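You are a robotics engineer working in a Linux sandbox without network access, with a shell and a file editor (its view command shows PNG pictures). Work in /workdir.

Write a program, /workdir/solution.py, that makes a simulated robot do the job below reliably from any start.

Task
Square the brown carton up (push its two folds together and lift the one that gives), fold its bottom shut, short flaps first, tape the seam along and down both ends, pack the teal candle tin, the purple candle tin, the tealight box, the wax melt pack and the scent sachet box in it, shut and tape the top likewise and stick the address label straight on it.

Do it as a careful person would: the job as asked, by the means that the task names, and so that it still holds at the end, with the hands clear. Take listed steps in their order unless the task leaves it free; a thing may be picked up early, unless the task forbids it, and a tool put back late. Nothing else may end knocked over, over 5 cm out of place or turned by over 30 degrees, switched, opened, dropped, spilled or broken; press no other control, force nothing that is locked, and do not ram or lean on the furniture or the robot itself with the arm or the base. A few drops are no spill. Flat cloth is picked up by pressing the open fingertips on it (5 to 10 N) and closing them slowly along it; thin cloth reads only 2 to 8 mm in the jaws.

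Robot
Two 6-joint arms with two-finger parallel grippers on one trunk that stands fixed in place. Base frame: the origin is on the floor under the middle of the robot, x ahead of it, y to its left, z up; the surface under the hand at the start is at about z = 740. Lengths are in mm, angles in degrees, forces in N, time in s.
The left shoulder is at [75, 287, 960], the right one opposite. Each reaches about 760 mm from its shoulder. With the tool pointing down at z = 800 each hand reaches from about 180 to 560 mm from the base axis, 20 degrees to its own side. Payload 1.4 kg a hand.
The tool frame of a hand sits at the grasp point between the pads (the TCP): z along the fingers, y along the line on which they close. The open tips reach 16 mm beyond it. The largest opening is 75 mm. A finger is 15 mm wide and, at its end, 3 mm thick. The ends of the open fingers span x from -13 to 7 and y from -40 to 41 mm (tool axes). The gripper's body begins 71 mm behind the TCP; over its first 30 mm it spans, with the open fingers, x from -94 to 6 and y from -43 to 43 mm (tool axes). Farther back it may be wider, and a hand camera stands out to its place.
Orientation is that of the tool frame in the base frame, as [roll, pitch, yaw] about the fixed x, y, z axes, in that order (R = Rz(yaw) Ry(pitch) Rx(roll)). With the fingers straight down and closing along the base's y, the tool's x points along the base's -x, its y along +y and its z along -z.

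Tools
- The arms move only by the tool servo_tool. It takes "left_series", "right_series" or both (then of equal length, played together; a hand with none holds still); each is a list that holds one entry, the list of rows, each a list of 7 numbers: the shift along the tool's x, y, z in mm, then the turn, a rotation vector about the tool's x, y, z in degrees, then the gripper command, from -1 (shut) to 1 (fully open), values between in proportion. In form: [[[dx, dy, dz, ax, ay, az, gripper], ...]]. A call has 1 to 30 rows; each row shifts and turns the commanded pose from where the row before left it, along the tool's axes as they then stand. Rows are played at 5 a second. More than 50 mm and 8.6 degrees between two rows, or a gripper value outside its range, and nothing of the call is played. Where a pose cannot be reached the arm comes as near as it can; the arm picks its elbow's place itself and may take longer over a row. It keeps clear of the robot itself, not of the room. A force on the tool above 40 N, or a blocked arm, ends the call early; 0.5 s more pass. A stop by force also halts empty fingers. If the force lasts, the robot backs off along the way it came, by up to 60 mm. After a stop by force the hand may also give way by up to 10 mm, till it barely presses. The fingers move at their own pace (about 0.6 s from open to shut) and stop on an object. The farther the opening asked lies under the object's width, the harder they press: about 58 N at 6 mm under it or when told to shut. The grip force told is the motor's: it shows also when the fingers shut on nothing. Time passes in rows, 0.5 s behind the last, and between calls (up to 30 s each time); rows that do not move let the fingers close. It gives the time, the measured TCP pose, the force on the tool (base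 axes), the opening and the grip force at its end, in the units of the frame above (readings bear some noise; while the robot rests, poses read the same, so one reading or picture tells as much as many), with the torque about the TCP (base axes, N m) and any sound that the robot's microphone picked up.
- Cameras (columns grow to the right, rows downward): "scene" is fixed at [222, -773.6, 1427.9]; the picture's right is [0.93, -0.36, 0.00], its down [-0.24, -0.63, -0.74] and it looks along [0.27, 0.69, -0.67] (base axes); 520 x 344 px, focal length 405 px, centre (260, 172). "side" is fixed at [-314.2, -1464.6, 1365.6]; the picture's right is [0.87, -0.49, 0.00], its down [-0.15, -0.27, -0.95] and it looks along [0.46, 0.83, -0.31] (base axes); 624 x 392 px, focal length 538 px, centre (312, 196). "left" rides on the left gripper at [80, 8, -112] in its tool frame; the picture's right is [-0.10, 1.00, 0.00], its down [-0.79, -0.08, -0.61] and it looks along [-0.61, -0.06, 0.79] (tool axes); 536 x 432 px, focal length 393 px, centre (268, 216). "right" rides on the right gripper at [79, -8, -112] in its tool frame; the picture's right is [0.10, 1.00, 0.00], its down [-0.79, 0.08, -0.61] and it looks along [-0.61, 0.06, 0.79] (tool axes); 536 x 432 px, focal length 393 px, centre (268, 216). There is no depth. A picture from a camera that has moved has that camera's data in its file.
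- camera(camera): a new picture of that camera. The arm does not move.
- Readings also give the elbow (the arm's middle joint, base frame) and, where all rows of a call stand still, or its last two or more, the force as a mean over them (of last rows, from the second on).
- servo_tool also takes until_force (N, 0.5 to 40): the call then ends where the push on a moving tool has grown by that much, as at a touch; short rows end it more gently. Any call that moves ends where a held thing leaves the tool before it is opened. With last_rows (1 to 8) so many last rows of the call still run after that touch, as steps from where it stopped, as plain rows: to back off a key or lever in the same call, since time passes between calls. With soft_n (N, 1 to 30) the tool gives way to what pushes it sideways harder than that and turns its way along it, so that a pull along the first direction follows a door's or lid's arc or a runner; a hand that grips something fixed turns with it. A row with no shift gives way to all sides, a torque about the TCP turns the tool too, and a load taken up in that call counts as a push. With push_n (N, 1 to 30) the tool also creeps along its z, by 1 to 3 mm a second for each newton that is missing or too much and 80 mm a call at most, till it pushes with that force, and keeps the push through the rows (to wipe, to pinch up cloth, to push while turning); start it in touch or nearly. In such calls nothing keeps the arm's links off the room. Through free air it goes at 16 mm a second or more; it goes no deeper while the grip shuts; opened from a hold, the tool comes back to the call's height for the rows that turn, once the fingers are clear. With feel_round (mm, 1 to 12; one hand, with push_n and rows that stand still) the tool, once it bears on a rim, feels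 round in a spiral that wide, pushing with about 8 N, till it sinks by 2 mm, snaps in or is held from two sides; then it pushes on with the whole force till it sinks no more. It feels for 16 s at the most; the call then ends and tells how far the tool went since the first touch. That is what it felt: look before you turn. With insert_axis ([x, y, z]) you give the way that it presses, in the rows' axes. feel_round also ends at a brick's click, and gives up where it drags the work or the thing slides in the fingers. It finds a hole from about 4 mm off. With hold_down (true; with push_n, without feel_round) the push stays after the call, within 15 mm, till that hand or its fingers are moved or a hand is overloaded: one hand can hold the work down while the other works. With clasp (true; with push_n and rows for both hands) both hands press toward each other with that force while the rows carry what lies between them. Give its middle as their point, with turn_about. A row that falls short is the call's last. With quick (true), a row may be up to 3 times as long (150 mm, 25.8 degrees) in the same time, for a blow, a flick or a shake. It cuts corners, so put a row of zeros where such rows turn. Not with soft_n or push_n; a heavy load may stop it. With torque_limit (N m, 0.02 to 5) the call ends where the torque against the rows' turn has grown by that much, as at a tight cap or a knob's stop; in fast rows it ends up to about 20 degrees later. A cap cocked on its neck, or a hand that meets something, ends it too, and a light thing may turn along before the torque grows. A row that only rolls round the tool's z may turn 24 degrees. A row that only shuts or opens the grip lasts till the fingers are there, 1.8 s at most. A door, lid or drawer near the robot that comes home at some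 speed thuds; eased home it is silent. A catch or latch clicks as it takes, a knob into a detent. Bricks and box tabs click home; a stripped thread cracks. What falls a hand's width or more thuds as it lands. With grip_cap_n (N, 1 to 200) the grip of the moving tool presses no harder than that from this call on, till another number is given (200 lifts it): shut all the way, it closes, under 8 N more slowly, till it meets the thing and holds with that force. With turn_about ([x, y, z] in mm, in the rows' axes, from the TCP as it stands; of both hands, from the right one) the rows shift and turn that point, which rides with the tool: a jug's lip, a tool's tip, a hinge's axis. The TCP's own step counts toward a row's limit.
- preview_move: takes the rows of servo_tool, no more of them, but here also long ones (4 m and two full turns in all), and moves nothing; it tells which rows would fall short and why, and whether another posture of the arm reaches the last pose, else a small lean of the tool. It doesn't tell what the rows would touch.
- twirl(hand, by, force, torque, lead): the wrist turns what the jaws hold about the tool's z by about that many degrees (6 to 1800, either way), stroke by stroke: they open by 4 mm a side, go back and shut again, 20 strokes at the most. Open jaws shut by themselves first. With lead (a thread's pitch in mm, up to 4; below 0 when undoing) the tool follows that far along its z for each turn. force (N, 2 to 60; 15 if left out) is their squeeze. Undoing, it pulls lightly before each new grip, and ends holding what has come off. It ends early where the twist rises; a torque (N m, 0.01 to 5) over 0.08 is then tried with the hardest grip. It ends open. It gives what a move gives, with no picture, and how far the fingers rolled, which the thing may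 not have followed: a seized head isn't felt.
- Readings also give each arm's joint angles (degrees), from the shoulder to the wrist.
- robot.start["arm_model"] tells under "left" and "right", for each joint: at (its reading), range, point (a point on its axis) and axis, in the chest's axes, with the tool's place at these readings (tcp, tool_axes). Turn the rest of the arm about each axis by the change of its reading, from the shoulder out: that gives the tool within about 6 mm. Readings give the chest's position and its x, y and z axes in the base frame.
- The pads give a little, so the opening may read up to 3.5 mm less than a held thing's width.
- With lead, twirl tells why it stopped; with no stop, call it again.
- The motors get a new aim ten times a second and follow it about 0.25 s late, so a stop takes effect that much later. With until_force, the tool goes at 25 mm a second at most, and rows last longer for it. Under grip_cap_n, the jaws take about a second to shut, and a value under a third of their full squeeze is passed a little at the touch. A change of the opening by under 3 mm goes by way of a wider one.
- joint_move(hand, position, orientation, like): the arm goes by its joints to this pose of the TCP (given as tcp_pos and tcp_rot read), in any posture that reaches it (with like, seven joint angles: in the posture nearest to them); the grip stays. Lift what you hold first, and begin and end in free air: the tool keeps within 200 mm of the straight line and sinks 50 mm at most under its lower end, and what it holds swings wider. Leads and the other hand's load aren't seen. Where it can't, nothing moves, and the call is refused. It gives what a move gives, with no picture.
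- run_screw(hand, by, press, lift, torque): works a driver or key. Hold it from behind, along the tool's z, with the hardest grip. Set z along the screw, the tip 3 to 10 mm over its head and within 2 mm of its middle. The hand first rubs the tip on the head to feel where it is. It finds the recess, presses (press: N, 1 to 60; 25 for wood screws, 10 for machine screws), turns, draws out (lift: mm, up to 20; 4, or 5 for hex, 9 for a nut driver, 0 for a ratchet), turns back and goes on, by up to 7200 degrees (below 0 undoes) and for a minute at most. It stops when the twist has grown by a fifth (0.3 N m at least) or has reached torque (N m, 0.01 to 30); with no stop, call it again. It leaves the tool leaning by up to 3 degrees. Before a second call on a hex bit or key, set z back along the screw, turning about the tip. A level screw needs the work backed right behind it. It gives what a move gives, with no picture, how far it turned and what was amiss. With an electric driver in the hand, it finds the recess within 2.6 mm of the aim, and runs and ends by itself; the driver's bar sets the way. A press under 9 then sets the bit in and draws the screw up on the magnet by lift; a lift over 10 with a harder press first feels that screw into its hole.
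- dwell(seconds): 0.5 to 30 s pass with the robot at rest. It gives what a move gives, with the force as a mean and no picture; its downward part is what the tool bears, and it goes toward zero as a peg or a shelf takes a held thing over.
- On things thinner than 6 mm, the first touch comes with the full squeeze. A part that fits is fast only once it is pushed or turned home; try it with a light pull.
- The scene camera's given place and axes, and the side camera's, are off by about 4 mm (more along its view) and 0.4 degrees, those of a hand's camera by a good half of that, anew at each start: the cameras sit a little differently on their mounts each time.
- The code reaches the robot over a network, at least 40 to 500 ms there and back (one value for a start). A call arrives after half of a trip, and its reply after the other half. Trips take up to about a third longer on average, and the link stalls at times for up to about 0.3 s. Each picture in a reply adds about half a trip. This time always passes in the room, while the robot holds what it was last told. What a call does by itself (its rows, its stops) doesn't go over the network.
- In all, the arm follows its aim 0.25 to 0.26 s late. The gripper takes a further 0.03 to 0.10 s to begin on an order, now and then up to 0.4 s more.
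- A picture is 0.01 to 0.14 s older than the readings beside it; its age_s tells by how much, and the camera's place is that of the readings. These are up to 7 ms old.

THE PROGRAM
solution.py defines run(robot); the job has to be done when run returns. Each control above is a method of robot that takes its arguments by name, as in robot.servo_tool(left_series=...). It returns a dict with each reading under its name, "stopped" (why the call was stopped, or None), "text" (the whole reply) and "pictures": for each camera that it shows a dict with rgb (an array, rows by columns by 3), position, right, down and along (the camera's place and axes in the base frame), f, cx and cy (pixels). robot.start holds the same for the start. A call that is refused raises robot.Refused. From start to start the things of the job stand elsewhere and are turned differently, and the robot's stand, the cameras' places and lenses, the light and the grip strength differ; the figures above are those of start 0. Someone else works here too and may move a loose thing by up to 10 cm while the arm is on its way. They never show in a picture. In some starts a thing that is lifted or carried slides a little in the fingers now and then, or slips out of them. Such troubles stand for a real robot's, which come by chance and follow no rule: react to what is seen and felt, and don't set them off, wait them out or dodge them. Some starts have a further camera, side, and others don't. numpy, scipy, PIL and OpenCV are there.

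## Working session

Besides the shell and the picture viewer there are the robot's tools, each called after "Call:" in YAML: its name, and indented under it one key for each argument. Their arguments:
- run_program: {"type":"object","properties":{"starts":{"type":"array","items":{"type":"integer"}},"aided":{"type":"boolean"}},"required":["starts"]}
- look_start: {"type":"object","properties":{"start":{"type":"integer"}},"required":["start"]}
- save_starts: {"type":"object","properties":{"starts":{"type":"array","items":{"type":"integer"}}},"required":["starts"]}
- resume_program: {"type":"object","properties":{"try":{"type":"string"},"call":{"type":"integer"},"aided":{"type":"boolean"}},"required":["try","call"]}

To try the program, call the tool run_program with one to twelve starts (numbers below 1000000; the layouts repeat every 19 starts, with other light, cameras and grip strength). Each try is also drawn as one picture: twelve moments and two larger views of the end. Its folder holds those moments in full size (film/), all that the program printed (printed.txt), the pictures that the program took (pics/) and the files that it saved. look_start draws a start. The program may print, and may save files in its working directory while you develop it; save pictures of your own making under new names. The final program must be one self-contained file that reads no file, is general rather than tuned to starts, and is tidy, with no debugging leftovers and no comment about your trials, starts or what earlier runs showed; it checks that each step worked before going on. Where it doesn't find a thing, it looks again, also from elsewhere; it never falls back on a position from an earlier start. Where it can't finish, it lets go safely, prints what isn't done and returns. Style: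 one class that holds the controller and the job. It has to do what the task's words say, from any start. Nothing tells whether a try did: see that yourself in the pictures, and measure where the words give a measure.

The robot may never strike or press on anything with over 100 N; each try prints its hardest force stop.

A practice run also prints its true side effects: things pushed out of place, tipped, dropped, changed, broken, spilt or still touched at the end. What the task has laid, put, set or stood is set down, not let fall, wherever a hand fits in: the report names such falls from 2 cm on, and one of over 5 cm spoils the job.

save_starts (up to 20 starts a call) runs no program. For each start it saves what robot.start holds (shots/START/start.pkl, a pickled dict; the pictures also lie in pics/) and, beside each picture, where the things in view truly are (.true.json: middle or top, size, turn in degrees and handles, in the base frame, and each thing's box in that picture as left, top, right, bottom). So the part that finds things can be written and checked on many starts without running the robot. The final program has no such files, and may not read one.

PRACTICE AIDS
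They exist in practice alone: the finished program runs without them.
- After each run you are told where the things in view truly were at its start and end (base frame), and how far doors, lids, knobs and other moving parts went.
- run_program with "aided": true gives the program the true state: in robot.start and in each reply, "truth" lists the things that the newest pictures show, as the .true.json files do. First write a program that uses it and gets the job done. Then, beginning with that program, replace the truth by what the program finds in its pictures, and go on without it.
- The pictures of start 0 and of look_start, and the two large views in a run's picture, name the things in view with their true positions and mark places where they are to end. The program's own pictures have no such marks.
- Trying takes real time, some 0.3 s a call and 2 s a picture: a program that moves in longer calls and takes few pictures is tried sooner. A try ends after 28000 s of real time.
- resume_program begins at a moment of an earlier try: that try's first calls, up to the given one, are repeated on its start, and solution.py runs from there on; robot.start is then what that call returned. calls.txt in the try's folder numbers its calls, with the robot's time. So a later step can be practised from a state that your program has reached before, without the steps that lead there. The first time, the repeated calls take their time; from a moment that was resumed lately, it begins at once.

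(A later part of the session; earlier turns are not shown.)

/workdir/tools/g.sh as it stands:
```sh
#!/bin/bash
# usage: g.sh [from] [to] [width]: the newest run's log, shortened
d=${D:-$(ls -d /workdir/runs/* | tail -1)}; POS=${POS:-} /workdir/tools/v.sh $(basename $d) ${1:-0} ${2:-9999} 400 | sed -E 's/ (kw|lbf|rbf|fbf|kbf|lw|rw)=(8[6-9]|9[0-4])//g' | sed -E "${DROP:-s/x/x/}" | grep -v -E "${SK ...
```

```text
truly, at the start (base frame, mm): candle tin middle [203.0, 81.0, 759.0], turned -15.0 degrees; brown carton inside top [292.0, -186.0, 818.0], turned -103.0 degrees; candle tin middle [323.0, 153.0, 759.0], turned 108.0 degrees; tealight box middle [321.0, 30.0, 758.0], turned 119.0 degrees; wax melt pack middle [260.0, 268.0, 752.0], turned -99.0 degrees; scent sachet box middle [470.0, 159.0, 751.0], turned -96.0 degrees; address label middle [408.0, 43.0, 815.0], turned -88.0 degrees; brown carton left bottom flap middle [260.0, -148.0, 748.0], turned to 0.0 degrees (shut 90.0, open 0.0); brown carton left wall middle [342.0, -167.0, 748.0], turned to 2.0 degrees (shut 90.0, open 0.0); brown carton front bottom flap middle [249.0, -176.0, 742.0], turned to 0.0 degrees (shut 90.0, open 0.0); brown carton left top flap middle [425.0, -187.0, 748.0], turned to 0.0 degrees (shut 90.0, open 0.0); brown carton front top flap middle [422.0, -217.0, 742.0], turned to 0.0 degrees (shut 90.0, open 0.0); brown carton back bottom flap middle [214.0, -322.0, 751.0], turned to 0.0 degrees (shut 90.0, open 0.0); brown carton back wall middle [301.0, -342.0, 751.0], turned to 178.0 degrees (shut 90.0, open 0.0); brown carton right bottom flap middle [211.0, -352.0, 744.0], turned to -0.0 degrees (shut 90.0, open 0.0); brown carton right wall middle [294.0, -372.0, 744.0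], turned to 2.0 degrees (shut 90.0, open 0.0)
truly, at the end (base frame, mm): brown carton inside top [289.0, -175.0, 818.0], turned -80.0 degrees; candle tin middle [323.0, 153.0, 759.0], turned 108.0 degrees; tealight box middle [299.0, 75.0, 758.0], turned 82.0 degrees; wax melt pack middle [260.0, 268.0, 752.0], turned -99.0 degrees; scent sachet box middle [473.0, 163.0, 751.0], turned -97.0 degrees; address label middle [420.0, 80.0, 815.0], turned -100.0 degrees; brown carton back bottom flap middle [268.0, -301.0, 841.0], turned to -7.2 degrees (shut 90.0, open 0.0); brown carton right bottom flap middle [280.0, -346.0, 787.0], turned to -0.6 degrees (shut 90.0, open 0.0); red tape gun middle [378.0, -592.0, 769.0], turned 14.0 degrees; brown carton right wall middle [363.0, -330.0, 788.0], turned to 37.2 degrees (shut 90.0, open 0.0); brown carton back wall middle [355.0, -285.0, 836.0], turned to 142.8 degrees (shut 90.0, open 0.0)
truly, parts that move: brown carton left bottom flap turns from 90 (shut) to 0 (open) degrees: 0 at the start, -1.6 to 0 on the way, -0.9 at the end; brown carton left wall turns from 90 (shut) to 0 (open) degrees: 2 at the start, 2 to 135 on the way, 37.2 at the end; brown carton front bottom flap turns from 90 (shut) to 0 (open) degrees: 0 at the start, 0 to 5.4 on the way, 1.2 at the end; brown carton left top flap turns from 90 (shut) to 0 (open) degrees: 0 at the start, -0.5 to 0.3 on the way, 0.3 at the end; brown carton front top flap turns from 90 (shut) to 0 (open) degrees: 0 at the start, 0 to 12.6 on the way, 0.9 at the end; brown carton back bottom flap turns from 90 (shut) to 0 (open) degrees: 0 at the start, -20.9 to 17.3 on the way, -7.2 at the end; brown carton back wall turns from 90 (shut) to 0 (open) degrees: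 178 at the start, 45 to 178 on the way, 142.8 at the end; brown carton right bottom flap turns from 90 (shut) to 0 (open) degrees: -0 at the start, -1.3 to -0 on the way, -0.6 at the end
Gave up: the carton is not to be found. Not done: upend it; fold the bottom's short flaps and far flap; fold the bottom's near flap; tape the bottom; stand the carton upright; pack the teal candle tin; pack the purple candle tin; pack the tealight box; pack the wax melt pack; pack the scent sachet box; fold the top's short flaps and near flap; fold the top's far flap; tape the top; lay the label on; press it down straight; put the tape gun back

start 23: the program ran to its end; ended at 1770 s after 915 calls; force stops 0; side effects: none; picture: runs/104_start23/film.png
truly, at the start (base frame, mm): brown carton middle [402.0, -135.0, 742.0], turned -83.0 degrees; candle tin middle [601.0, 313.0, 759.0], turned -75.0 degrees; brown carton inside top [358.0, -141.0, 818.0], turned -83.0 degrees; candle tin middle [682.0, -23.0, 759.0], turned -91.0 degrees; tealight box middle [471.0, 39.0, 758.0], turned -153.0 degrees; wax melt pack middle [498.0, 150.0, 752.0], turned 86.0 degrees; scent sachet box middle [598.0, 215.0, 751.0], turned 3.0 degrees; address label middle [616.0, 110.0, 815.0], turned -90.0 degrees; brown carton left bottom flap middle [314.0, -116.0, 748.0], turned to 0.0 degrees (shut 90.0, open 0.0); brown carton front bottom flap middle [314.0, -146.0, 742.0], turned to 0.0 degrees (shut 90.0, open 0.0); brown carton left wall middle [399.0, -105.0, 748.0], turned to 2.0 degrees (shut 90.0, open 0.0); brown carton left top flap middle [483.0, -94.0, 748.0], turned to 0.0 degrees (shut 90.0, open 0.0); brown carton front top flap middle [490.0, -124.0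, 742.0], turned to 0.0 degrees (shut 90.0, open 0.0); brown carton back bottom flap middle [333.0, -295.0, 751.0], turned to 0.0 degrees (shut 90.0, open 0.0); brown carton back wall middle [421.0, -284.0, 751.0], turned to 178.0 degrees (shut 90.0, open 0.0); brown carton right bottom flap middle [341.0, -324.0, 744.0], turned to -0.0 degrees (shut 90.0, open 0.0)
truly, at the end (base frame, mm): brown carton middle [509.0, -163.0, 792.0], turned -65.0 degrees; candle tin middle [459.0, -145.0, 766.0], turned 6.0 degrees; brown carton inside top [439.0, -196.0, 748.0], turned -65.0 degrees; candle tin middle [485.0, -194.0, 765.0], turned -87.0 degrees; tealight box middle [418.0, -201.0, 765.0], turned 116.0 degrees; wax melt pack middle [410.0, -183.0, 795.0], turned -67.0 degrees; scent sachet box middle [466.0, -165.0, 796.0], turned 116.0 degrees; address label middle [457.0, -142.0, 845.0], turned -154.0 degrees
truly, parts that move: brown carton left bottom flap turns from 90 (shut) to 0 (open) degrees: 0 at the start, 0 to 160.3 on the way, 89.7 at the end; brown carton front bottom flap turns from 90 (shut) to 0 (open) degrees: 0 at the start, 0 to 90.5 on the way, 90 at the end; brown carton left wall turns from 90 (shut) to 0 (open) degrees: 2 at the start, 2 to 135 on the way, 88.9 at the end; brown carton left top flap turns from 90 (shut) to 0 (open) degrees: 0 at the start, 0 to 113.8 on the way, 90 at the end; brown carton front top flap turns from 90 (shut) to 0 (open) degrees: 0 at the start, -14 to 90.3 on the way, 90.3 at the end; brown carton back bottom flap turns from 90 (shut) to 0 (open) degrees: 0 at the start, -14 to 90.4 on the way, 90 at the end; brown carton back wall turns from 90 (shut) to 0 (open) degrees: 178 at the start, 45 to 178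 on the way, 91.1 at the end; brown carton right bottom flap turns from 90 (shut) to 0 (open) degrees: -0 at the start, -0 to 153.7 on the way, 89.7 at the end
The job is done.

start 24: the program ran to its end; ended at 1811 s after 948 calls; force stops 0; side effects: none; picture: runs/104_start24/film.png
truly, at the start (base frame, mm): brown carton middle [457.0, -281.0, 742.0], turned -65.0 degrees; candle tin middle [479.0, -50.0, 759.0], turned -138.0 degrees; brown carton inside top [417.0, -299.0, 818.0], turned -65.0 degrees; candle tin middle [374.0, 222.0, 759.0], turned 138.0 degrees; tealight box middle [380.0, -17.0, 758.0], turned 123.0 degrees; wax melt pack middle [415.0, 96.0, 752.0], turned -93.0 degrees; scent sachet box middle [516.0, 105.0, 751.0], turned 50.0 degrees; address label middle [603.0, 8.0, 815.0], turned -93.0 degrees; brown carton left bottom flap middle [367.0, -289.0, 748.0], turned to 0.0 degrees (shut 90.0, open 0.0); brown carton left wall middle [445.0, -254.0, 748.0], turned to 2.0 degrees (shut 90.0, open 0.0); brown carton front bottom flap middle [376.0, -318.0, 742.0], turned to 0.0 degrees (shut 90.0, open 0.0); brown carton left top flap middle [522.0, -218.0, 748.0], turned to 0.0 degrees (shut 90.0, open 0.0); brown carton front top flap middle [538.0, -244.0, 742.0], turned to 0.0 degrees (shut 90.0, open 0.0); brown carton back bottom flap middle [438.0, -454.0, 751.0], turned to 0.0 degrees (shut 90.0, open 0.0); brown carton back wall middle [519.0, -417.0, 751.0], turned to 178.0 degrees (shut 90.0, open 0.0); brown carton back top flap middle [600.0, -380.0, 751.0], turned to 0.0 degrees (shut 90.0, open 0.0)
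truly, at the end (base frame, mm): brown carton middle [507.0, -154.0, 792.0], turned -61.0 degrees; candle tin middle [464.0, -145.0, 766.0], turned 16.0 degrees; brown carton inside top [440.0, -191.0, 748.0], turned -61.0 degrees; candle tin middle [490.0, -194.0, 765.0], turned 141.0 degrees; tealight box middle [420.0, -206.0, 765.0], turned -57.0 degrees; wax melt pack middle [403.0, -180.0, 795.0], turned 119.0 degrees; scent sachet box middle [465.0, -158.0, 795.0], turned 120.0 degrees; address label middle [386.0, -177.0, 845.0], turned -151.0 degrees
truly, parts that move: brown carton left bottom flap turns from 90 (shut) to 0 (open) degrees: 0 at the start, 0 to 159.9 on the way, 89.7 at the end; brown carton left wall turns from 90 (shut) to 0 (open) degrees: 2 at the start, 2 to 135 on the way, 88.8 at the end; brown carton front bottom flap turns from 90 (shut) to 0 (open) degrees: 0 at the start, -0.9 to 90.5 on the way, 90 at the end; brown carton left top flap turns from 90 (shut) to 0 (open) degrees: 0 at the start, 0 to 94.2 on the way, 89.7 at the end; brown carton front top flap turns from 90 (shut) to 0 (open) degrees: 0 at the start, -14.1 to 89.6 on the way, 89.6 at the end; brown carton back bottom flap turns from 90 (shut) to 0 (open) degrees: 0 at the start, -12.1 to 90.5 on the way, 90 at the end; brown carton back wall turns from 90 (shut) to 0 (open) degrees: 178 at the start, 45 to 178 on the way, 91.2 at the end; brown carton back top flap turns from 90 (shut) to 0 (open) degrees: 0 at the start, -4.1 to 90.3 on the way, 89.9 at the end
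The job is done.

start 25: the program ran to its end; ended at 1541 s after 852 calls; force stops 0; side effects: none; picture: runs/104_start25/film.png
truly, at the start (base frame, mm): brown carton middle [358.0, -112.0, 742.0], turned -81.0 degrees; candle tin middle [275.0, 85.0, 759.0], turned -64.0 degrees; brown carton inside top [314.0, -119.0, 818.0], turned -81.0 degrees; candle tin middle [392.0, 316.0, 759.0], turned 105.0 degrees; tealight box middle [418.0, 120.0, 758.0], turned -86.0 degrees; wax melt pack middle [321.0, 178.0, 752.0], turned 166.0 degrees; scent sachet box middle [493.0, 246.0, 751.0], turned 130.0 degrees; address label middle [575.0, 28.0, 815.0], turned -72.0 degrees; brown carton left bottom flap middle [270.0, -95.0, 748.0], turned to 0.0 degrees (shut 90.0, open 0.0); brown carton front bottom flap middle [270.0, -125.0, 742.0], turned to 0.0 degrees (shut 90.0, open 0.0); brown carton left wall middle [354.0, -82.0, 748.0], turned to 2.0 degrees (shut 90.0, open 0.0); brown carton left top flap middle [438.0, -69.0, 748.0], turned to 0.0 degrees (shut 90.0, open 0.0); brown carton front top flap middle [446.0, -99.0, 742.0], turned to 0.0 degrees (shut 90.0, open 0.0); brown carton back bottom flap middle [293.0, -273.0, 751.0], turned to 0.0 degrees (shut 90.0, open 0.0); brown carton back wall middle [381.0, -260.0, 751.0], turned to 178.0 degrees (shut 90.0, open 0.0); label feeder middle [606.0, 38.0, 777.0], turned -72.0 degrees
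truly, at the end (base frame, mm): brown carton middle [505.0, -161.0, 792.0], turned -62.0 degrees; candle tin middle [460.0, -146.0, 766.0], turned -136.0 degrees; brown carton inside top [438.0, -198.0, 748.0], turned -62.0 degrees; candle tin middle [491.0, -196.0, 765.0], turned 64.0 degrees; tealight box middle [415.0, -211.0, 765.0], turned -62.0 degrees; wax melt pack middle [402.0, -188.0, 795.0], turned -65.0 degrees; scent sachet box middle [463.0, -172.0, 795.0], turned -61.0 degrees; address label middle [464.0, -161.0, 845.0], turned -164.0 degrees
truly, parts that move: brown carton left bottom flap turns from 90 (shut) to 0 (open) degrees: 0 at the start, 0 to 159.5 on the way, 89.7 at the end; brown carton front bottom flap turns from 90 (shut) to 0 (open) degrees: 0 at the start, 0 to 90.5 on the way, 90 at the end; brown carton left wall turns from 90 (shut) to 0 (open) degrees: 2 at the start, 2 to 135 on the way, 88.7 at the end; brown carton left top flap turns from 90 (shut) to 0 (open) degrees: 0 at the start, 0 to 113.8 on the way, 90 at the end; brown carton front top flap turns from 90 (shut) to 0 (open) degrees: 0 at the start, -13.8 to 90.3 on the way, 90.3 at the end; brown carton back bottom flap turns from 90 (shut) to 0 (open) degrees: 0 at the start, -13.8 to 90.5 on the way, 90 at the end; brown carton back wall turns from 90 (shut) to 0 (open) degrees: 178 at the start, 45 to 178 on the way, 91.3 at the end; brown carton right bottom flap turns from 90 (shut) to 0 (open) degrees: -0 at the start, -0 to 151 on the way, 89.7 at the end
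Gave up: the label is askew. Not done: press it down straight; put the tape gun back

start 26: the program ran to its end; ended at 2067 s after 1037 calls; force stops 0; side effects: none; picture: runs/104_start26/film.png
truly, at the start (base frame, mm): brown carton middle [504.0, -257.0, 742.0], turned -72.0 degrees; candle tin middle [579.0, 43.0, 759.0], turned 100.0 degrees; brown carton inside top [461.0, -271.0, 818.0], turned -72.0 degrees; candle tin middle [469.0, 71.0, 759.0], turned -118.0 degrees; tealight box middle [492.0, -45.0, 758.0], turned -58.0 degrees; wax melt pack middle [751.0, 139.0, 752.0], turned -56.0 degrees; scent sachet box middle [617.0, 195.0, 751.0], turned -44.0 degrees; address label middle [691.0, -37.0, 815.0], turned -66.0 degrees; brown carton left bottom flap middle [413.0, -255.0, 748.0], turned to 0.0 degrees (shut 90.0, open 0.0); brown carton front bottom flap middle [419.0, -285.0, 742.0], turned to 0.0 degrees (shut 90.0, open 0.0); brown carton left wall middle [494.0, -228.0, 748.0], turned to 2.0 degrees (shut 90.0, open 0.0); brown carton back bottom flap middle [466.0, -427.0, 751.0], turned to 0.0 degrees (shut 90.0, open 0.0); brown carton right bottom flap middle [479.0, -455.0, 744.0], turned to -0.0 degrees (shut 90.0, open 0.0); brown carton back wall middle [551.0, -399.0, 751.0], turned to 178.0 degrees (shut 90.0, open 0.0); brown carton left top flap middle [575.0, -202.0, 748.0], turned to 0.0 degrees (shut 90.0, open 0.0); brown carton right wall middle [560.0, -428.0, 744.0], turned to 2.0 degrees (shut 90.0, open 0.0)
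truly, at the end (base frame, mm): candle tin middle [481.0, -167.0, 765.0], turned -168.0 degrees; brown carton inside top [452.0, -204.0, 748.0], turned -64.0 degrees; candle tin middle [509.0, -214.0, 766.0], turned 114.0 degrees; tealight box middle [428.0, -215.0, 765.0], turned -67.0 degrees; wax melt pack middle [417.0, -193.0, 806.0], turned 115.0 degrees; scent sachet box middle [483.0, -179.0, 796.0], turned 119.0 degrees; address label middle [645.0, -41.0, 784.0], turned -66.0 degrees
truly, parts that move: brown carton left bottom flap turns from 90 (shut) to 0 (open) degrees: 0 at the start, 0 to 158.9 on the way, 89.7 at the end; brown carton front bottom flap turns from 90 (shut) to 0 (open) degrees: 0 at the start, 0 to 90.5 on the way, 90 at the end; brown carton left wall turns from 90 (shut) to 0 (open) degrees: 2 at the start, 2 to 135.1 on the way, 90.2 at the end; brown carton back bottom flap turns from 90 (shut) to 0 (open) degrees: 0 at the start, -13.4 to 90.4 on the way, 90 at the end; brown carton right bottom flap turns from 90 (shut) to 0 (open) degrees: -0 at the start, -0 to 149 on the way, 89.7 at the end; brown carton back wall turns from 90 (shut) to 0 (open) degrees: 178 at the start, 45 to 178 on the way, 89.8 at the end; brown carton left top flap turns from 90 (shut) to 0 (open) degrees: 0 at the start, -0.8 to 96.4 on the way, 90 at the end; brown carton right wall turns from 90 (shut) to 0 (open) degrees: 2 at the start, 2 to 135.1 on the way, 90.2 at the end
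Gave up: the label is not on the carton. Not done: press it down straight; put the tape gun back

start 27: the program ran to its end; ended at 1775 s after 979 calls; force stops 1, the hardest at 40 N; side effects: none; picture: runs/104_start27/film.png
truly, at the start (base frame, mm): brown carton middle [474.0, -159.0, 742.0], turned -96.0 degrees; candle tin middle [335.0, 19.0, 759.0], turned 11.0 degrees; brown carton inside top [429.0, -154.0, 818.0], turned -96.0 degrees; candle tin middle [444.0, 324.0, 759.0], turned 39.0 degrees; tealight box middle [452.0, 130.0, 758.0], turned -43.0 degrees; wax melt pack middle [630.0, 242.0, 752.0], turned -130.0 degrees; scent sachet box middle [510.0, 219.0, 751.0], turned -8.0 degrees; address label middle [600.0, 90.0, 815.0], turned -116.0 degrees; brown carton left bottom flap middle [392.0, -120.0, 748.0], turned to 0.0 degrees (shut 90.0, open 0.0); brown carton front bottom flap middle [385.0, -149.0, 742.0], turned to 0.0 degrees (shut 90.0, open 0.0); brown carton left wall middle [477.0, -129.0, 748.0], turned to 2.0 degrees (shut 90.0, open 0.0); brown carton back bottom flap middle [369.0, -298.0, 751.0], turned to 0.0 degrees (shut 90.0, open 0.0); brown carton right bottom flap middle [369.0, -329.0, 744.0], turned to -0.0 degrees (shut 90.0, open 0.0); brown carton back wall middle [457.0, -308.0, 751.0], turned to 178.0 degrees (shut 90.0, open 0.0); brown carton left top flap middle [561.0, -138.0, 748.0], turned to 0.0 degrees (shut 90.0, open 0.0); brown carton right wall middle [454.0, -338.0, 744.0], turned to 2.0 degrees (shut 90.0, open 0.0)
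truly, at the end (base frame, mm): brown carton middle [508.0, -161.0, 792.0], turned -63.0 degrees; candle tin middle [461.0, -147.0, 766.0], turned 147.0 degrees; brown carton inside top [440.0, -196.0, 748.0], turned -63.0 degrees; candle tin middle [492.0, -193.0, 765.0], turned 21.0 degrees; tealight box middle [416.0, -203.0, 765.0], turned -64.0 degrees; wax melt pack middle [407.0, -187.0, 795.0], turned -61.0 degrees; scent sachet box middle [463.0, -169.0, 795.0], turned 119.0 degrees; address label middle [388.0, -181.0, 845.0], turned -150.0 degrees
truly, parts that move: brown carton left bottom flap turns from 90 (shut) to 0 (open) degrees: 0 at the start, 0 to 159.1 on the way, 89.7 at the end; brown carton front bottom flap turns from 90 (shut) to 0 (open) degrees: 0 at the start, -1.4 to 90.5 on the way, 90 at the end; brown carton left wall turns from 90 (shut) to 0 (open) degrees: 2 at the start, 2 to 135 on the way, 88.8 at the end; brown carton back bottom flap turns from 90 (shut) to 0 (open) degrees: 0 at the start, -12.2 to 90.4 on the way, 90 at the end; brown carton right bottom flap turns from 90 (shut) to 0 (open) degrees: -0 at the start, -0.1 to 153.1 on the way, 89.7 at the end; brown carton back wall turns from 90 (shut) to 0 (open) degrees: 178 at the start, 45 to 178 on the way, 91.2 at the end; brown carton left top flap turns from 90 (shut) to 0 (open) degrees: 0 at the start, -1.7 to 99.8 on the way, 89.9 at the end; brown carton right wall turns from 90 (shut) to 0 (open) degrees: 2 at the start, 2 to 135 on the way, 88.8 at the end
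The job is done.

start 28: the program ran to its end; ended at 1593 s after 892 calls; force stops 0; side effects: none; picture: runs/104_start28/film.png
truly, at the start (base frame, mm): brown carton middle [330.0, -148.0, 742.0], turned -85.0 degrees; candle tin middle [482.0, 55.0, 759.0], turned 5.0 degrees; brown carton inside top [286.0, -152.0, 818.0], turned -85.0 degrees; candle tin middle [619.0, -39.0, 759.0], turned 9.0 degrees; tealight box middle [387.0, 107.0, 758.0], turned 85.0 degrees; wax melt pack middle [412.0, 224.0, 752.0], turned 83.0 degrees; scent sachet box middle [397.0, 337.0, 751.0], turned -169.0 degrees; address label middle [586.0, 162.0, 815.0], turned -98.0 degrees; brown carton left wall middle [327.0, -118.0, 748.0], turned to 2.0 degrees (shut 90.0, open 0.0); brown carton left bottom flap middle [243.0, -126.0, 748.0], turned to 0.0 degrees (shut 90.0, open 0.0); brown carton left top flap middle [412.0, -110.0, 748.0], turned to 0.0 degrees (shut 90.0, open 0.0); brown carton front bottom flap middle [242.0, -156.0, 742.0], turned to 0.0 degrees (shut 90.0, open 0.0); brown carton front top flap middle [419.0, -139.0, 742.0], turned to 0.0 degrees (shut 90.0, open 0.0); brown carton back wall middle [344.0, -297.0, 751.0], turned to 178.0 degrees (shut 90.0, open 0.0); brown carton back bottom flap middle [256.0, -306.0, 751.0], turned to 0.0 degrees (shut 90.0, open 0.0); brown carton back top flap middle [433.0, -289.0, 751.0], turned to 0.0 degrees (shut 90.0, open 0.0)
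truly, at the end (base frame, mm): candle tin middle [449.0, -145.0, 766.0], turned 133.0 degrees; brown carton inside top [436.0, -196.0, 748.0], turned -62.0 degrees; candle tin middle [483.0, -192.0, 765.0], turned -105.0 degrees; tealight box middle [411.0, -204.0, 765.0], turned 118.0 degrees; wax melt pack middle [403.0, -183.0, 795.0], turned -63.0 degrees; scent sachet box middle [456.0, -166.0, 796.0], turned -63.0 degrees; address label middle [388.0, -177.0, 845.0], turned -152.0 degrees
truly, parts that move: brown carton left wall turns from 90 (shut) to 0 (open) degrees: 2 at the start, 2 to 135 on the way, 88.9 at the end; brown carton left bottom flap turns from 90 (shut) to 0 (open) degrees: 0 at the start, 0 to 160.4 on the way, 89.7 at the end; brown carton left top flap turns from 90 (shut) to 0 (open) degrees: 0 at the start, 0 to 107 on the way, 90 at the end; brown carton front bottom flap turns from 90 (shut) to 0 (open) degrees: 0 at the start, 0 to 90.3 on the way, 90 at the end; brown carton front top flap turns from 90 (shut) to 0 (open) degrees: 0 at the start, -0.4 to 90.3 on the way, 90.3 at the end; brown carton back wall turns from 90 (shut) to 0 (open) degrees: 178 at the start, 45 to 178 on the way, 91.1 at the end; brown carton back bottom flap turns from 90 (shut) to 0 (open) degrees: 0 at the start, -13.5 to 90.3 on the way, 90 at the end; brown carton back top flap turns from 90 (shut) to 0 (open) degrees: 0 at the start, -0.5 to 90.3 on the way, 90.1 at the end
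The job is done.

start 30: the program ran to its end; ended at 1596 s after 806 calls; force stops 0; side effects: none; picture: runs/104_start30/film.png
truly, at the start (base frame, mm): brown carton middle [469.0, -156.0, 742.0], turned -123.0 degrees; candle tin middle [301.0, 254.0, 759.0], turned 69.0 degrees; brown carton inside top [431.0, -132.0, 818.0], turned -123.0 degrees; candle tin middle [277.0, 49.0, 759.0], turned 20.0 degrees; tealight box middle [432.0, 309.0, 758.0], turned -101.0 degrees; wax melt pack middle [538.0, 231.0, 752.0], turned -24.0 degrees; scent sachet box middle [255.0, 154.0, 751.0], turned 80.0 degrees; address label middle [516.0, 110.0, 815.0], turned -90.0 degrees; brown carton front bottom flap middle [394.0, -108.0, 742.0], turned to 0.0 degrees (shut 90.0, open 0.0); brown carton left bottom flap middle [414.0, -85.0, 748.0], turned to 0.0 degrees (shut 90.0, open 0.0); brown carton back bottom flap middle [313.0, -234.0, 751.0], turned to 0.0 degrees (shut 90.0, open 0.0); brown carton left wall middle [485.0, -131.0, 748.0], turned to 2.0 degrees (shut 90.0, open 0.0); brown carton right bottom flap middle [300.0, -261.0, 744.0], turned to -0.0 degrees (shut 90.0, open 0.0); brown carton back wall middle [387.0, -282.0, 751.0], turned to 178.0 degrees (shut 90.0, open 0.0); brown carton left top flap middle [556.0, -177.0, 748.0], turned to 0.0 degrees (shut 90.0, open 0.0); brown carton front top flap middle [543.0, -205.0, 742.0], turned to 0.0 degrees (shut 90.0, open 0.0)
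truly, at the end (base frame, mm): brown carton middle [500.0, -171.0, 792.0], turned -65.0 degrees; candle tin middle [457.0, -154.0, 766.0], turned -85.0 degrees; brown carton inside top [431.0, -203.0, 748.0], turned -65.0 degrees; candle tin middle [479.0, -205.0, 765.0], turned 19.0 degrees; tealight box middle [410.0, -208.0, 765.0], turned 119.0 degrees; wax melt pack middle [395.0, -187.0, 795.0], turned 113.0 degrees; scent sachet box middle [452.0, -174.0, 795.0], turned -65.0 degrees; address label middle [382.0, -175.0, 845.0], turned -156.0 degrees; red tape gun middle [401.0, -527.0, 769.0], turned 10.0 degrees
truly, parts that move: brown carton front bottom flap turns from 90 (shut) to 0 (open) degrees: 0 at the start, 0 to 90.6 on the way, 90 at the end; brown carton left bottom flap turns from 90 (shut) to 0 (open) degrees: 0 at the start, 0 to 165.2 on the way, 89.7 at the end; brown carton back bottom flap turns from 90 (shut) to 0 (open) degrees: 0 at the start, -13.5 to 90.5 on the way, 90 at the end; brown carton left wall turns from 90 (shut) to 0 (open) degrees: 2 at the start, 2 to 135 on the way, 89.2 at the end; brown carton right bottom flap turns from 90 (shut) to 0 (open) degrees: -0 at the start, -0 to 147.8 on the way, 89.7 at the end; brown carton back wall turns from 90 (shut) to 0 (open) degrees: 178 at the start, 45 to 178 on the way, 90.8 at the end; brown carton left top flap turns from 90 (shut) to 0 (open) degrees: 0 at the start, -1.5 to 108.7 on the way, 89.9 at the end; brown carton front top flap turns from 90 (shut) to 0 (open) degrees: 0 at the start, -13.7 to 90.3 on the way, 90.3 at the end
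The job is done.

start 31: the program ran to its end; ended at 1985 s after 926 calls; force stops 0; side effects: none; picture: runs/104_start31/film.png
truly, at the start (base frame, mm): brown carton middle [433.0, -73.0, 742.0], turned -102.0 degrees; candle tin middle [444.0, 102.0, 759.0], turned 40.0 degrees; brown carton inside top [390.0, -63.0, 818.0], turned -102.0 degrees; candle tin middle [323.0, 332.0, 759.0], turned -118.0 degrees; tealight box middle [436.0, 209.0, 758.0], turned 96.0 degrees; wax melt pack middle [335.0, 241.0, 752.0], turned 2.0 degrees; scent sachet box middle [550.0, 281.0, 751.0], turned -16.0 degrees; address label middle [592.0, 104.0, 815.0], turned -90.0 degrees; brown carton front bottom flap middle [346.0, -54.0, 742.0], turned to 0.0 degrees (shut 90.0, open 0.0); brown carton left bottom flap middle [356.0, -25.0, 748.0], turned to 0.0 degrees (shut 90.0, open 0.0); brown carton back bottom flap middle [315.0, -200.0, 751.0], turned to 0.0 degrees (shut 90.0, open 0.0); brown carton right bottom flap middle [312.0, -231.0, 744.0], turned to -0.0 degrees (shut 90.0, open 0.0); brown carton left wall middle [439.0, -43.0, 748.0], turned to 2.0 degrees (shut 90.0, open 0.0); brown carton back wall middle [401.0, -219.0, 751.0], turned to 178.0 degrees (shut 90.0, open 0.0); brown carton right wall middle [395.0, -249.0, 744.0], turned to 2.0 degrees (shut 90.0, open 0.0); brown carton left top flap middle [523.0, -61.0, 748.0], turned to 0.0 degrees (shut 90.0, open 0.0)
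truly, at the end (base frame, mm): brown carton middle [511.0, -169.0, 792.0], turned -65.0 degrees; candle tin middle [464.0, -152.0, 766.0], turned 29.0 degrees; brown carton inside top [442.0, -202.0, 748.0], turned -65.0 degrees; candle tin middle [487.0, -202.0, 765.0], turned 179.0 degrees; tealight box middle [420.0, -208.0, 765.0], turned 117.0 degrees; wax melt pack middle [407.0, -185.0, 795.0], turned 112.0 degrees; scent sachet box middle [465.0, -168.0, 796.0], turned 115.0 degrees; address label middle [394.0, -178.0, 845.0], turned -156.0 degrees
truly, parts that move: brown carton front bottom flap turns from 90 (shut) to 0 (open) degrees: 0 at the start, -0.4 to 90.4 on the way, 90 at the end; brown carton left bottom flap turns from 90 (shut) to 0 (open) degrees: 0 at the start, 0 to 160.4 on the way, 89.7 at the end; brown carton back bottom flap turns from 90 (shut) to 0 (open) degrees: 0 at the start, -13.6 to 90.3 on the way, 90 at the end; brown carton right bottom flap turns from 90 (shut) to 0 (open) degrees: -0 at the start, -0 to 146.6 on the way, 89.7 at the end; brown carton left wall turns from 90 (shut) to 0 (open) degrees: 2 at the start, 2 to 135 on the way, 88.9 at the end; brown carton back wall turns from 90 (shut) to 0 (open) degrees: 178 at the start, 45 to 178 on the way, 91.1 at the end; brown carton right wall turns from 90 (shut) to 0 (open) degrees: 2 at the start, 2 to 91.4 on the way, 88.9 at the end; brown carton left top flap turns from 90 (shut) to 0 (open) degrees: 0 at the start, 0 to 109.1 on the way, 90 at the end
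The job is done.
```

```bash
cd /workdir; cat tools/e.sh tools/f.sh tools/s.sh; for s in 21; do echo == $s; sed -n '/##### square/,$p' runs/104_start$s/printed.txt | cut -c1-200 | head -80; done
```

```text
#!/bin/bash
# usage: e.sh run_startS from to [width]: events only
/workdir/tools/f.sh $1 $2 $3 400 | grep -v -E 'Traceback|During|^ *[a-z(]+[a-z_]*[=.(]|^ C\(|^[0-9]+ roll |^ *try:|^ *lambda| (down|peak|released|roller|met|let go|landed) ' | grep -v -E 'spot [a-z ]+ \(.*moved \(-?[0-9] -?[0-9] -?[0-3]\) (0.[7-9]|1)' | sed -E 's/ (kw|lbf|rbf|lw|rw)=(8[4-9]|9[0-9]|178)//g; s/ [fk]bf=90//g; s/the force on the tool passed its limit at/force/; s/\(the readings are.*//; s/ wall ser.*//' | cut -c1-${4:-130}
#!/bin/bash
# usage: f.sh run_startS from to [width]: log lines without tracebacks, plans and quiet spots
D=/workdir/runs/$1 /workdir/tools/g.sh ${2:-0} ${3:-9999} ${4:-160} | grep -v -E '^ *(File|raise|self|step|~|\^|lambda|return|path|numbers|form|skew|try:|p=|\(|for |if )' | grep -v -E 'plan [a-z_]+ (1.00|0.[6-9])|spot .*moved \(-?[0-5] -?[0-5] -?[0-2]\) (0.[89]|1.0)' | sed 's/ kw=178//'
#!/bin/bash
# usage: s.sh run [n]: the steps that each start got through, and the last lines of its log
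for d in /workdir/runs/$1_*; do echo "== $(basename $d): $(grep '^#####' $d/log.txt | awk '{printf "%s@%s ",$2,$4}')"
grep -v -E '^ +[~^]+$|^$|^    [a-z]|^Traceback' $d/log.txt | sed -E 's/ [LR]\([^)]*\)\([^)]*\)//g; s/np.float64//g; s/^  File .*line ([0-9]+), in/  @/; s/the force on the tool changed.*/force/' | awk '/^  @/{printf "%s",$0; next}{print}' | tail -${2:-4} | cut -c1-${3:-190}; done
== 21
```

```bash
cd /workdir; sed -n '/def stand_up/,/def true_up/p;/def shove/,/def squeeze/p;/def inspect/,/def stand_up/p;/def lay_out/,/def reshape/p' src/e_square.py
```

```text
    def lay_out(self):
        """Chooses the places for the work, for its end and for squaring the carton, and the zone that they take up."""
        turning = np.hstack([area((-80, 80), (-50, 50), 10), area((-100, 100), (-75, 140), 25),
                             area((-150, 150), (-100, 60), 40)])
        taping = np.hstack([turning, area((-220, -110), (-32, 32), 50), area((110, 200), (-32, 32), 40)])
        out = np.clip(self.front - 310, 0, 50)
        places = grid((400 + out, -160 + out, 0), [(390, 450), (-230, -110), (-1, 1)])
        places[:, 2] += -56 + 0.06 * (places[:, 0] - 400) + 0.1 * np.minimum(places[:, 1] + 170, 0)
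        self.work = self.free_places(CARTON, taping, places)[0]
        self.final = self.free_places(CARTON, taping, grid((435, -200, -64), [(425, 450), (-235, -175), (-67, -62)]))[0]
        gun = area((-170, 165), (-70, 65), 25)
        nearest = max(350, self.front + 60)
        self.ready = self.free_places(GUN, gun, grid((max(400, nearest + 10), -600, 34),
                                                     [(nearest, max(430, nearest + 20)), (-640, -570), (28, 40)]))[0]
        hands = area((-325, 280), (-40, 95), 20)
        self.flat = self.flat_place(hands)
        swept = [within(self.work, *turning), within(self.flat, *hands), within(self.places[GUN], *gun),
                 within(self.ready, *gun), within(self.work, *area((-30, 150), (140, 260), 0))]
        swept += [within(place, *area((-181, 181), (-125, 125), 0)) for place in self.between(self.flat, (0, 0.5, 1)).T]
        self.zone = cKDTree(np.vstack(swept)[:, :2])

    def flat_place(self, hands):
        """A place at which the hands have room to square the carton, with few of the goods at the points they pass."""
        places = grid((max(self.front + 100, 400), -215, -88), [(285, 435), (-320, -200), (-98, -78)], 7)
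        spots = within(places.T[..., None], *hands)
        dislike = 150 * cramped(places.T) + 70 * sum(clearance(spots, 0, self.blocks[name]) < 15 for name in GOODS)
        places = self.free_places(CARTON, area((-181, 181), (-60, 125), 10), places, dislike)
        stances = np.array([(yaw, pitch) * 2 for yaw in (-8, 0, 8) for pitch in (0, 12, 25)]).T[..., None]
        marks = [self.rate(self.opening(place)[0](*stances), self.obstacles('table', CARTON, *GOODS),
                           self.blocks['table'], 0).min(0).max() for place in places]
        return places[np.minimum(marks, 0.7).argmax()]

    def reshape(self, form, skew=0):
    def inspect(self, *forms):
        """Finds the squared carton and by how much it is off square. Tells which of these forms it has."""
        last = self.places[CARTON]
        self.blocks[CARTON] = [block(within(last, 0, 0, 0), rz(last[2]), (130, 130, 255))]
        for hand in HANDS:
            self.park(hand)
        scene = self.look('scene')
        for hand, stance in (('left', (-20, 35, 0)), ('right', (0, 30, 0)), ('left', (20, 20, 0))):
            views = [scene, self.peek(hand, within(last, 0, 0, 110), 500, stance)]
            self.park(hand)
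            finds = []
            for form in forms:
                def shape(numbers):
                    return placed([carton(*form, numbers[3])], numbers)

                found = consensus([scene], 'brown', [carton(*form, 0)], self.behind)
                for guess in [last] + [place for _, place in found[:1]]:
                    guess = vec(*guess, 0)
                    for numbers in (fit(views, 'brown', shape, guess, (50, 30, 10, 4)),
                                    fit(views, 'brown', shape, fit([scene], 'brown', shape, guess), (15, 8, 4))):
                        finds.append((match(views, 'brown', shape(numbers))[0], form, numbers))
            agreed, form, (x, y, yaw, skew) = max(finds, key=lambda find: find[0])
            self.log('inspect', form, vec(x, y, yaw, skew).round(1), np.round([find[0] for find in finds], 2))
            for view in views: cv2.imwrite(f's{view.call:03d}_{view.name}.jpg', __import__('aid').draw(view, [shape((x, y, yaw, skew))]))
            if agreed > 0.55:
                self.places[CARTON] = vec(x, y, last[2] + wrap(yaw - last[2], 180))
                self.reshape(form, skew)
                return form
        raise Failed('the carton does not have the form that it should have')

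    def stand_up(self, before, after):
    def stand_up(self, before, after):
        """Takes the lying carton by its upper near flap and stands it at the place of work, that end up."""
        tilts = vec(0, 0, 0, 10, 20, 32, 44, 56, 68, 80, 90, 90, 90)
        turns = tilts + vec(18, 18, 18, 8, 0, 0, 1, 2, 3, 3, 3, 3, 3)
        lifts = vec(-15, -15, 0, 0, 6, *[14] * 6, 3, 3)
        backs = vec(70, *[0] * 11, 75)
        shares = np.clip((tilts - 20) / 60, 0, 1)

        def frames():
            first, last = (vec(*within(place, 0, across, 0)[:2], place[2])
                           for place, across in ((self.places[CARTON], before[0] / 2), (self.work, -HALF_WIDE)))
            edges = first[:, None] + np.outer(last - first, shares)
            return within(edges, 0, 0, lifts), rz(edges[2]), rz(edges[2]) @ rx(-tilts)

        def make(along, pitch):
            edge, level, tilted = frames()
            flap = level @ rx(90 - turns)
            rot = flap @ tool(0, pitch)
            pinch = edge + tilted @ vec(151 * sin(self.skew), -after[1], 151 * cos(self.skew)) + 52 * flap[..., 2]
            pinch = pinch + along[..., None] * level[..., 0]
            return {'left': (pinch - backs[:, None] * rot[..., 2], rot)}

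        def touched():
            edge, _, tilted = frames()
            return [block(edge + tilted @ vec(0, 15 - before[0] / 2, 76), tilted, (107, before[0] / 2 - 15, 76))]

        ranges = [(-55, -10, 30), (10, 35, 55)]
        if self.plan(make, ranges, self.obstacles(CARTON), touched(), OPEN)[1] < 0.2:
            self.bring(self.work, 15, 2)
        path = spelled(make, self.approach(CARTON, make, ranges, lambda: self.obstacles(CARTON), touched, OPEN))['left']
        self.settle('left', path[0])
        self.move('left', *path[1:3], step=15)
        self.set_grip('left', 0, rest=2, grip_cap_n=200)
        self.log('pinched', self.width('left'))
        if self.width('left') > 1:
            self.move('left', *path[3:11], step=20)
            self.settle('left', path[10])
            self.log('up')
            self.move('left', path[11], step=5)
            self.log('down')
            self.note(CARTON, self.work)
        self.set_grip('left', 50)
        self.shift('left', -75 * self.aim['left'][1][:, 2], step=20)

    def true_up(self, skew):
    def shove(self, goal, clasps):
        """Clasps the squared carton at its ends and takes it to a place.

        clasps has eight stations of the fingertips on the way: across the carton and over the table.
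        """
        across, heights = np.array(clasps, float)[[0, 0, *range(8), 7, 7]].T + [vec(*[0] * 12), vec(70, *[0] * 10, 60)]
        shares = vec(0, 0, 0, 0.2, 0.4, 0.6, 0.75, 0.9, 1, 1, 1, 1)
        out = HALF_LONG + vec(40, 20, *[3] * 8, 30, 45)

        def make(*stances):
            places = self.between(goal, shares)
            return {hand: at_tip(within(places, -SIDE[hand] * out, across, heights),
                                 rz(places[2] + 90) @ rx(-SIDE[hand] * stances[3 * k])
                                 @ tool(*stances[3 * k + 1:3 * k + 3])) for k, hand in enumerate(HANDS)}

        def touched():
            places, top = self.between(goal, shares), self.shapes[CARTON][1][0][:, 2].max() + np.ptp(heights[1:-1])
            return [block(within(places, 0, 0, 0), rz(places[2]), (HALF_LONG, 150, top)), *self.blocks['table']]

        paths = spelled(make, self.approach(CARTON, make, [(20, 38, 65), (-45, 0, 45), (-25, 0, 55)] * 2,
                                            lambda: self.obstacles('table', CARTON), touched, 0))
        along = rz(self.between(goal, shares)[2])[..., 0]
        self.play({hand: paths[hand][1:2] for hand in HANDS}, step=15)
        met = self.feel({hand: 5 * SIDE[hand] * along[0] for hand in HANDS}, 8, 3.5)
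        if not met:
            self.play({hand: paths[hand][1::-1] for hand in HANDS}, step=15)
            return
        offsets = {hand: (met[hand] - tip_of(paths[hand][2])) @ along[0] for hand in HANDS}
        self.log('met', __import__('dev').f1(offsets.values()))
        spare = (offsets['right'] - offsets['left']) / 2
        aims = {}
        for hand in HANDS:
            shifts = offsets[hand] * (1 - shares) - SIDE[hand] * spare * shares
            paths[hand] = [shifted(pose, shift * way) for pose, shift, way in zip(paths[hand], shifts, along)]
            aims[hand] = [pushing(hand, pose, SIDE[hand] * 5.0 * way + 0.4 * UP)
                          for pose, way in zip(paths[hand], along)]
        if (self.play({hand: aims[hand][2:7] for hand in HANDS}, step=12, rest=4)
                or self.play({hand: aims[hand][7:10] for hand in HANDS}, step=12)):
            self.play({hand: [shifted(self.pose(hand), -SIDE[hand] * 35 * along[0] + height * UP) for height in (0, 60)]
                       for hand in HANDS}, step=15)
            return
        self.log('shoved', round(self.span() - 2 * HALF_LONG, 1))
        self.play({hand: paths[hand][9:] for hand in HANDS}, step=15)
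        self.log('released')
        self.note(CARTON, goal)

    def span(self):
        return np.linalg.norm(self.tip('left') - self.tip('right'))

    def squeeze(self, left, right, force, down=6.0):
```

```bash
cd /workdir; tools/s.sh 104 1 | cut -c1-220; tools/f.sh 104_start21 150 9999 200 | tail -50
```

```text
== 104_start19: survey@32 square@184 upend@204 far@244 shut@260 tape@359 upright@409 teal@433 purple@459 tealight@520 wax@574 scent@631 near2@672 shut2@691 tape2@798 laid@823 label@840 gun@859 
##### gun call 859 t 1733.7 wall ser:16/60/22s cam:3/0/2s cpu 0s
== 104_start20: survey@33 square@240 upend@277 far@318 shut@336 tape@453 upright@511 teal@540 purple@589 tealight@615 wax@662 scent@708 near2@747 shut2@768 tape2@874 laid@899 label@916 gun@933 
##### gun call 933 t 1732.0 wall ser:15/56/18s cam:2/0/1s cpu 0s
== 104_start21: survey@32 square@207 
  !! 266 left  row 1 (row 1: the arm would meet the robot's body; short by 10.0 mm and 0.0 degrees) 
== 104_start22: survey@32 square@145 
 kbf=-7 kw=143 rw=37
== 104_start23: survey@33 square@129 upend@147 far@186 shut@202 tape@307 upright@353 teal@400 purple@469 tealight@516 wax@566 scent@619 near2@725 shut2@747 tape2@854 laid@878 label@896 gun@915 
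##### gun call 915 t 1769.6 wall ser:16/69/21s cam:3/0/2s cpu 1s
== 104_start24: survey@33 square@174 upend@193 far@234 shut@253 tape@386 upright@507 teal@532 purple@577 tealight@625 wax@673 scent@727 near2@761 shut2@782 tape2@888 laid@911 label@928 gun@948 
##### gun call 948 t 1811.1 wall ser:17/78/26s cam:3/0/2s cpu 0s
== 104_start25: survey@33 square@127 upend@146 far@189 shut@207 tape@323 upright@367 teal@392 purple@440 tealight@487 wax@533 scent@583 near2@628 shut2@655 tape2@757 laid@783 
851 spot tape gun (476 -515 -5) moved (1 -2 1) 1.00 0.54 err (3 0 1)
== 104_start26: survey@35 square@226 upend@242 far@291 shut@310 tape@410 upright@466 teal@508 purple@557 tealight@609 wax@694 scent@749 near2@793 shut2@829 tape2@940 laid@988 
1036 spot tape gun (562 -604 27) moved (1 -0 -0) 1.00 0.60 err (9 14 1)
== 104_start27: survey@33 square@270 upend@290 far@334 shut@350 tape@473 upright@518 teal@547 purple@596 tealight@643 wax@691 scent@736 near2@771 shut2@796 tape2@898 laid@946 label@963 gun@979 
##### gun call 979 t 1775.1 wall ser:14/62/20s cam:2/0/1s cpu 0s
== 104_start28: survey@33 square@199 upend@218 far@264 shut@280 tape@399 upright@437 teal@464 purple@517 tealight@570 wax@618 scent@671 near2@711 shut2@733 tape2@834 laid@858 label@875 gun@892 
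##### gun call 892 t 1593.4 wall ser:15/59/22s cam:2/0/1s cpu 0s
== 104_start30: survey@32 square@106 upend@127 far@167 shut@185 tape@301 upright@346 teal@392 purple@420 tealight@480 wax@525 scent@577 near2@620 shut2@645 tape2@745 laid@772 label@789 gun@806 
##### gun call 806 t 1595.4 wall ser:15/57/24s cam:2/0/1s cpu 0s
== 104_start31: survey@32 square@108 upend@127 far@170 shut@214 tape@323 upright@419 teal@450 purple@499 tealight@550 wax@642 scent@700 near2@745 shut2@768 tape2@868 laid@893 label@910 gun@926 
##### gun call 926 t 1984.6 wall ser:14/62/18s cam:2/0/1s cpu 0s
150 dragged 2 True C(332 -206 742)y-92t0
194 prised -11 -36 C(329 -182 742)y-87t0 kw=135 lw=45 rw=45
194 opened True 4.3 C(329 -182 742)y-87t0 kw=135 lw=45 rw=45
203 over C(334 -201 744)y-87t1 ktf=-6 kw=45 ltf=11 lw=135 rw=135
206 squared C(334 -199 742)y-87t0
207 spot carton (340 -197 -87) moved (1 -1 6) 0.89 0.77 err (6 6 0)
##### square call 207 t 310.9 wall ser:161/659/192s cam:13/0/8s dwe:1/10/3s cpu 4s
207 plan stand_up -0.74 [-14. 55.] 0.7s
 why left slack 13@10 q[47. 46. 54. 26. 77. -6.]; solid 95 tealight box ball -10 moment 1; touched 19 0 ball -41 moment 4; gap -23@7
217 met (-5.3 8.9) C(334 -197 742)y-86t0
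219 shoved 1.2 C(396 -233 746)y-56t3 lw=81 rw=81
220 released C(394 -232 742)y-57t0 kw=100 lw=80 rw=80
223 spot carton (413 -248 -55) moved (8 -18 5) 0.65 1.00 err (12 -5 2)
223 plan stand_up -0.55 [-55. 55.] 0.7s
 why left slack 23@0 q[ 89. 55. 82. -22. 155. -52.]; solid 103 table ball -35 moment 1; touched 19 0 ball -41 moment 5; gap 51@0
 !! 225 left row 18 (row 18: the arm would meet the other arm; short by 11.0 mm and 3.0 degrees) gap 42 balls -9,-1
 !! 226 left row 1 (row 1: the arm would meet the other arm; short by 12.0 mm and 4.0 degrees) gap 42 balls -9,-1
 !! 227 left row 1 (row 1: the arm would meet the other arm; short by 13.0 mm and 4.0 degrees) gap 42 balls -9,-1
227 trouble Traceback (most recent call last):
packer.Failed: the left hand was stopped on its way
 C(394 -232 742)y-57t0 kw=100 lw=80
 !! 229 right row 6 (row 6: joint 4 at its end (1 is at the shoulder); short by 9.0 mm and 0.0 degrees) 
232 plan stand_up -0.55 [-55. 55.] 0.7s
 why left slack 23@0 q[ 89. 55. 82. -22. 155. -52.]; solid 103 table ball -35 moment 1; touched 19 0 ball -41 moment 5; gap 49@0
253 spot carton (413 -248 -55) moved (0 0 -0) 0.67 1.00 err (12 -5 2)
253 plan stand_up -0.54 [-55. 55.] 0.7s
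 why left slack 23@0 q[ 89. 55. 82. -22. 155. -52.]; solid 103 table ball -35 moment 1; touched 19 0 ball -41 moment 5; gap 53@0
 !! 255 left row 13 (row 13: the arm would meet the other arm; short by 27.0 mm and 0.0 degrees) gap 40 balls -9,-1
 !! 256 left row 1 (row 1: the arm would meet the other arm; short by 33.0 mm and 1.0 degrees) gap 40 balls -9,-1
 !! 257 left row 1 (row 1: the arm would meet the other arm; short by 33.0 mm and 1.0 degrees) gap 40 balls -9,-1
257 trouble Traceback (most recent call last):
packer.Failed: the left hand was stopped on its way
 C(394 -232 744)y-57t3 fbf=3 kbf=8 kw=98 lw=82
 !! 258 left row 1 (row 1: the arm would meet the other arm; short by 9.0 mm and 0.0 degrees) gap 41 balls -9,-1
260 plan stand_up -0.54 [-55. 55.] 0.7s
 why left slack 23@0 q[ 89. 55. 82. -22. 155. -52.]; solid 103 table ball -35 moment 1; touched 19 0 ball -41 moment 5; gap 53@0
261 spot carton (406 -233 -56) moved (-8 15 -1) 0.82 1.00 err (8 4 1)
261 plan stand_up -0.20 [-37. 55.] 0.7s
 why left slack 23@10 q[46. 39. 66. 21. 76. -6.]; solid 103 table ball -35 moment 1; touched 19 0 ball -41 moment 4; gap 57@0
 STOP 263 stopped in row 12 (left hand): the arm was blocked (forearm on the robot's body); the commanded pose is now the measured one
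 !! 263 left row 12 (row 12: the arm would meet the other arm; short by 21.0 mm and 0.0 degrees) gap 51 balls -9,-1
 !! 264 left row 2 (row 2: the arm would meet the robot's body; short by 7.0 mm and 0.0 degrees) 
 !! 265 left row 2 (row 2: the arm would meet the robot's body; short by 6.0 mm and 0.0 degrees) 
265 trouble Traceback (most recent call last):
packer.Failed: the left hand was stopped on its way
 C(394 -232 742)y-57t0 kw=95 lw=85
 !! 266 left row 1 (row 1: the arm would meet the robot's body; short by 10.0 mm and 0.0 degrees) 
```

```bash
cd /workdir; tools/f.sh 104_start22 90 9999 200 | tail -70
```

```text
93 plan opening 0.12 [-4. 30. 2. 19.] 2.4s
 why left slack 21@11 q[ 48. 54. 128. -67. 78. 64.]; solid 2 label ball -26 moment 11; touched 6 table ball -17 moment 11; gap 56@15
 why right slack 26@18 q[ 9. -3. 134. 36. 127. 2.]; solid 15 tape gun ball -29 moment 1; touched 28 table ball -41 moment 1; gap 56@15
132 prised -7 -33 C(324 -210 742)y-96t0 kw=134 lw=46 rw=46
132 opened True 5.3 C(324 -210 742)y-96t0 kw=134 lw=46 rw=46
141 over C(319 -222 742)y-91t0 kw=45 lw=135 rw=135
144 squared C(319 -227 742)y-91t0 kw=95 lw=85 rw=85
145 spot carton (321 -232 -92) moved (0 -6 3) 0.88 0.80 err (3 2 -1)
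##### square call 145 t 257.3 wall ser:103/462/143s cam:9/0/7s dwe:1/10/3s cpu 7s
145 plan stand_up -0.53 [-28. 47.] 0.7s
 why left slack 12@8 q[ 60. 40. 52. 38. 99. -18.]; solid 105 table ball -35 moment 1; touched 22 0 ball -41 moment 4; gap -16@6
151 spot carton (321 -233 -93) moved (1 1 -3) 0.95 0.35 err (2 1 -2)
156 met (-4.9 0.7) C(319 -229 742)y-91t0 kw=96 lw=84 rw=84
158 shoved 9.9 C(388 -200 746)y-56t2 kw=96 lw=84 rw=84
159 released C(388 -200 742)y-57t0 kw=96 lw=84 rw=84
162 spot carton (390 -206 -57) moved (-0 -6 1) 0.73 0.73 err ?
162 plan stand_up 0.15 [-8. 55.] 0.6s
 why left slack 25@0 q[ 89. 52. 88. -27. 153. -54.]; solid 103 table ball -35 moment 1; touched 19 0 ball -41 moment 5; gap 63@2
 !! 166 left row 1 (row 1: the arm would meet the robot's body; short by 5.0 mm and 0.0 degrees) 
168 pinched 2.5 C(397 -162 747)y-63t3 kbf=-12 kw=133 lw=47 rw=47
172 up C(428 -94 860)y-62t70 ftf=6 kbf=-20 kw=177
173 down C(428 -96 859)y-62t70 ftf=6 kbf=-20 kw=177
181 inspect (253, 153, 90) [ 388.2 -228.2 -78.6 -12.4] [0.1 0.1 0.1 0.2] C(333 -167 742)y-80t0 kbf=-7 kw=143 rw=37
184 inspect (253, 153, 90) [ 400.6 -225.6 -78. -13. ] [0.1 0. 0.1 0.2] C(333 -167 742)y-80t0 kbf=-7 kw=143 rw=37
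187 inspect (253, 153, 90) [ 385.1 -229.1 -76.8 -10.5] [0.1 0.1 0.1 0.2] C(333 -167 742)y-80t0 kbf=-7 kw=143 rw=37
187 trouble Traceback (most recent call last):
packer.Failed: the carton does not have the form that it should have
 C(333 -167 742)y-80t0 kbf=-7 kw=143 rw=37
 !! 188 left row 4 (row 4: joint 4 at its end (1 is at the shoulder); short by 4.0 mm and 0.0 degrees) 
189 plan stand_up 0.42 [ 5. 55.] 0.7s
189 plan stand_up 0.42 [ 5. 55.] 0.7s
 !! 191 left row 23 (row 23: the arm would meet the other arm; short by 26.0 mm and 5.0 degrees) gap 39 balls -9,-1
 !! 192 left row 1 (row 1: the arm would meet the other arm; short by 35.0 mm and 7.0 degrees) gap 39 balls -9,-1
 !! 193 left row 1 (row 1: the arm would meet the other arm; short by 34.0 mm and 7.0 degrees) gap 39 balls -9,-1
193 trouble Traceback (most recent call last):
packer.Failed: the left hand was stopped on its way
 C(333 -167 742)y-80t0 kbf=-7 kw=143 lw=37 rw=37
195 plan stand_up 0.42 [ 5. 55.] 0.7s
195 plan stand_up 0.42 [ 5. 55.] 0.8s
235 trouble Traceback (most recent call last):
packer.Failed: the carton is not to be found
 kbf=-7 kw=143 rw=37
```

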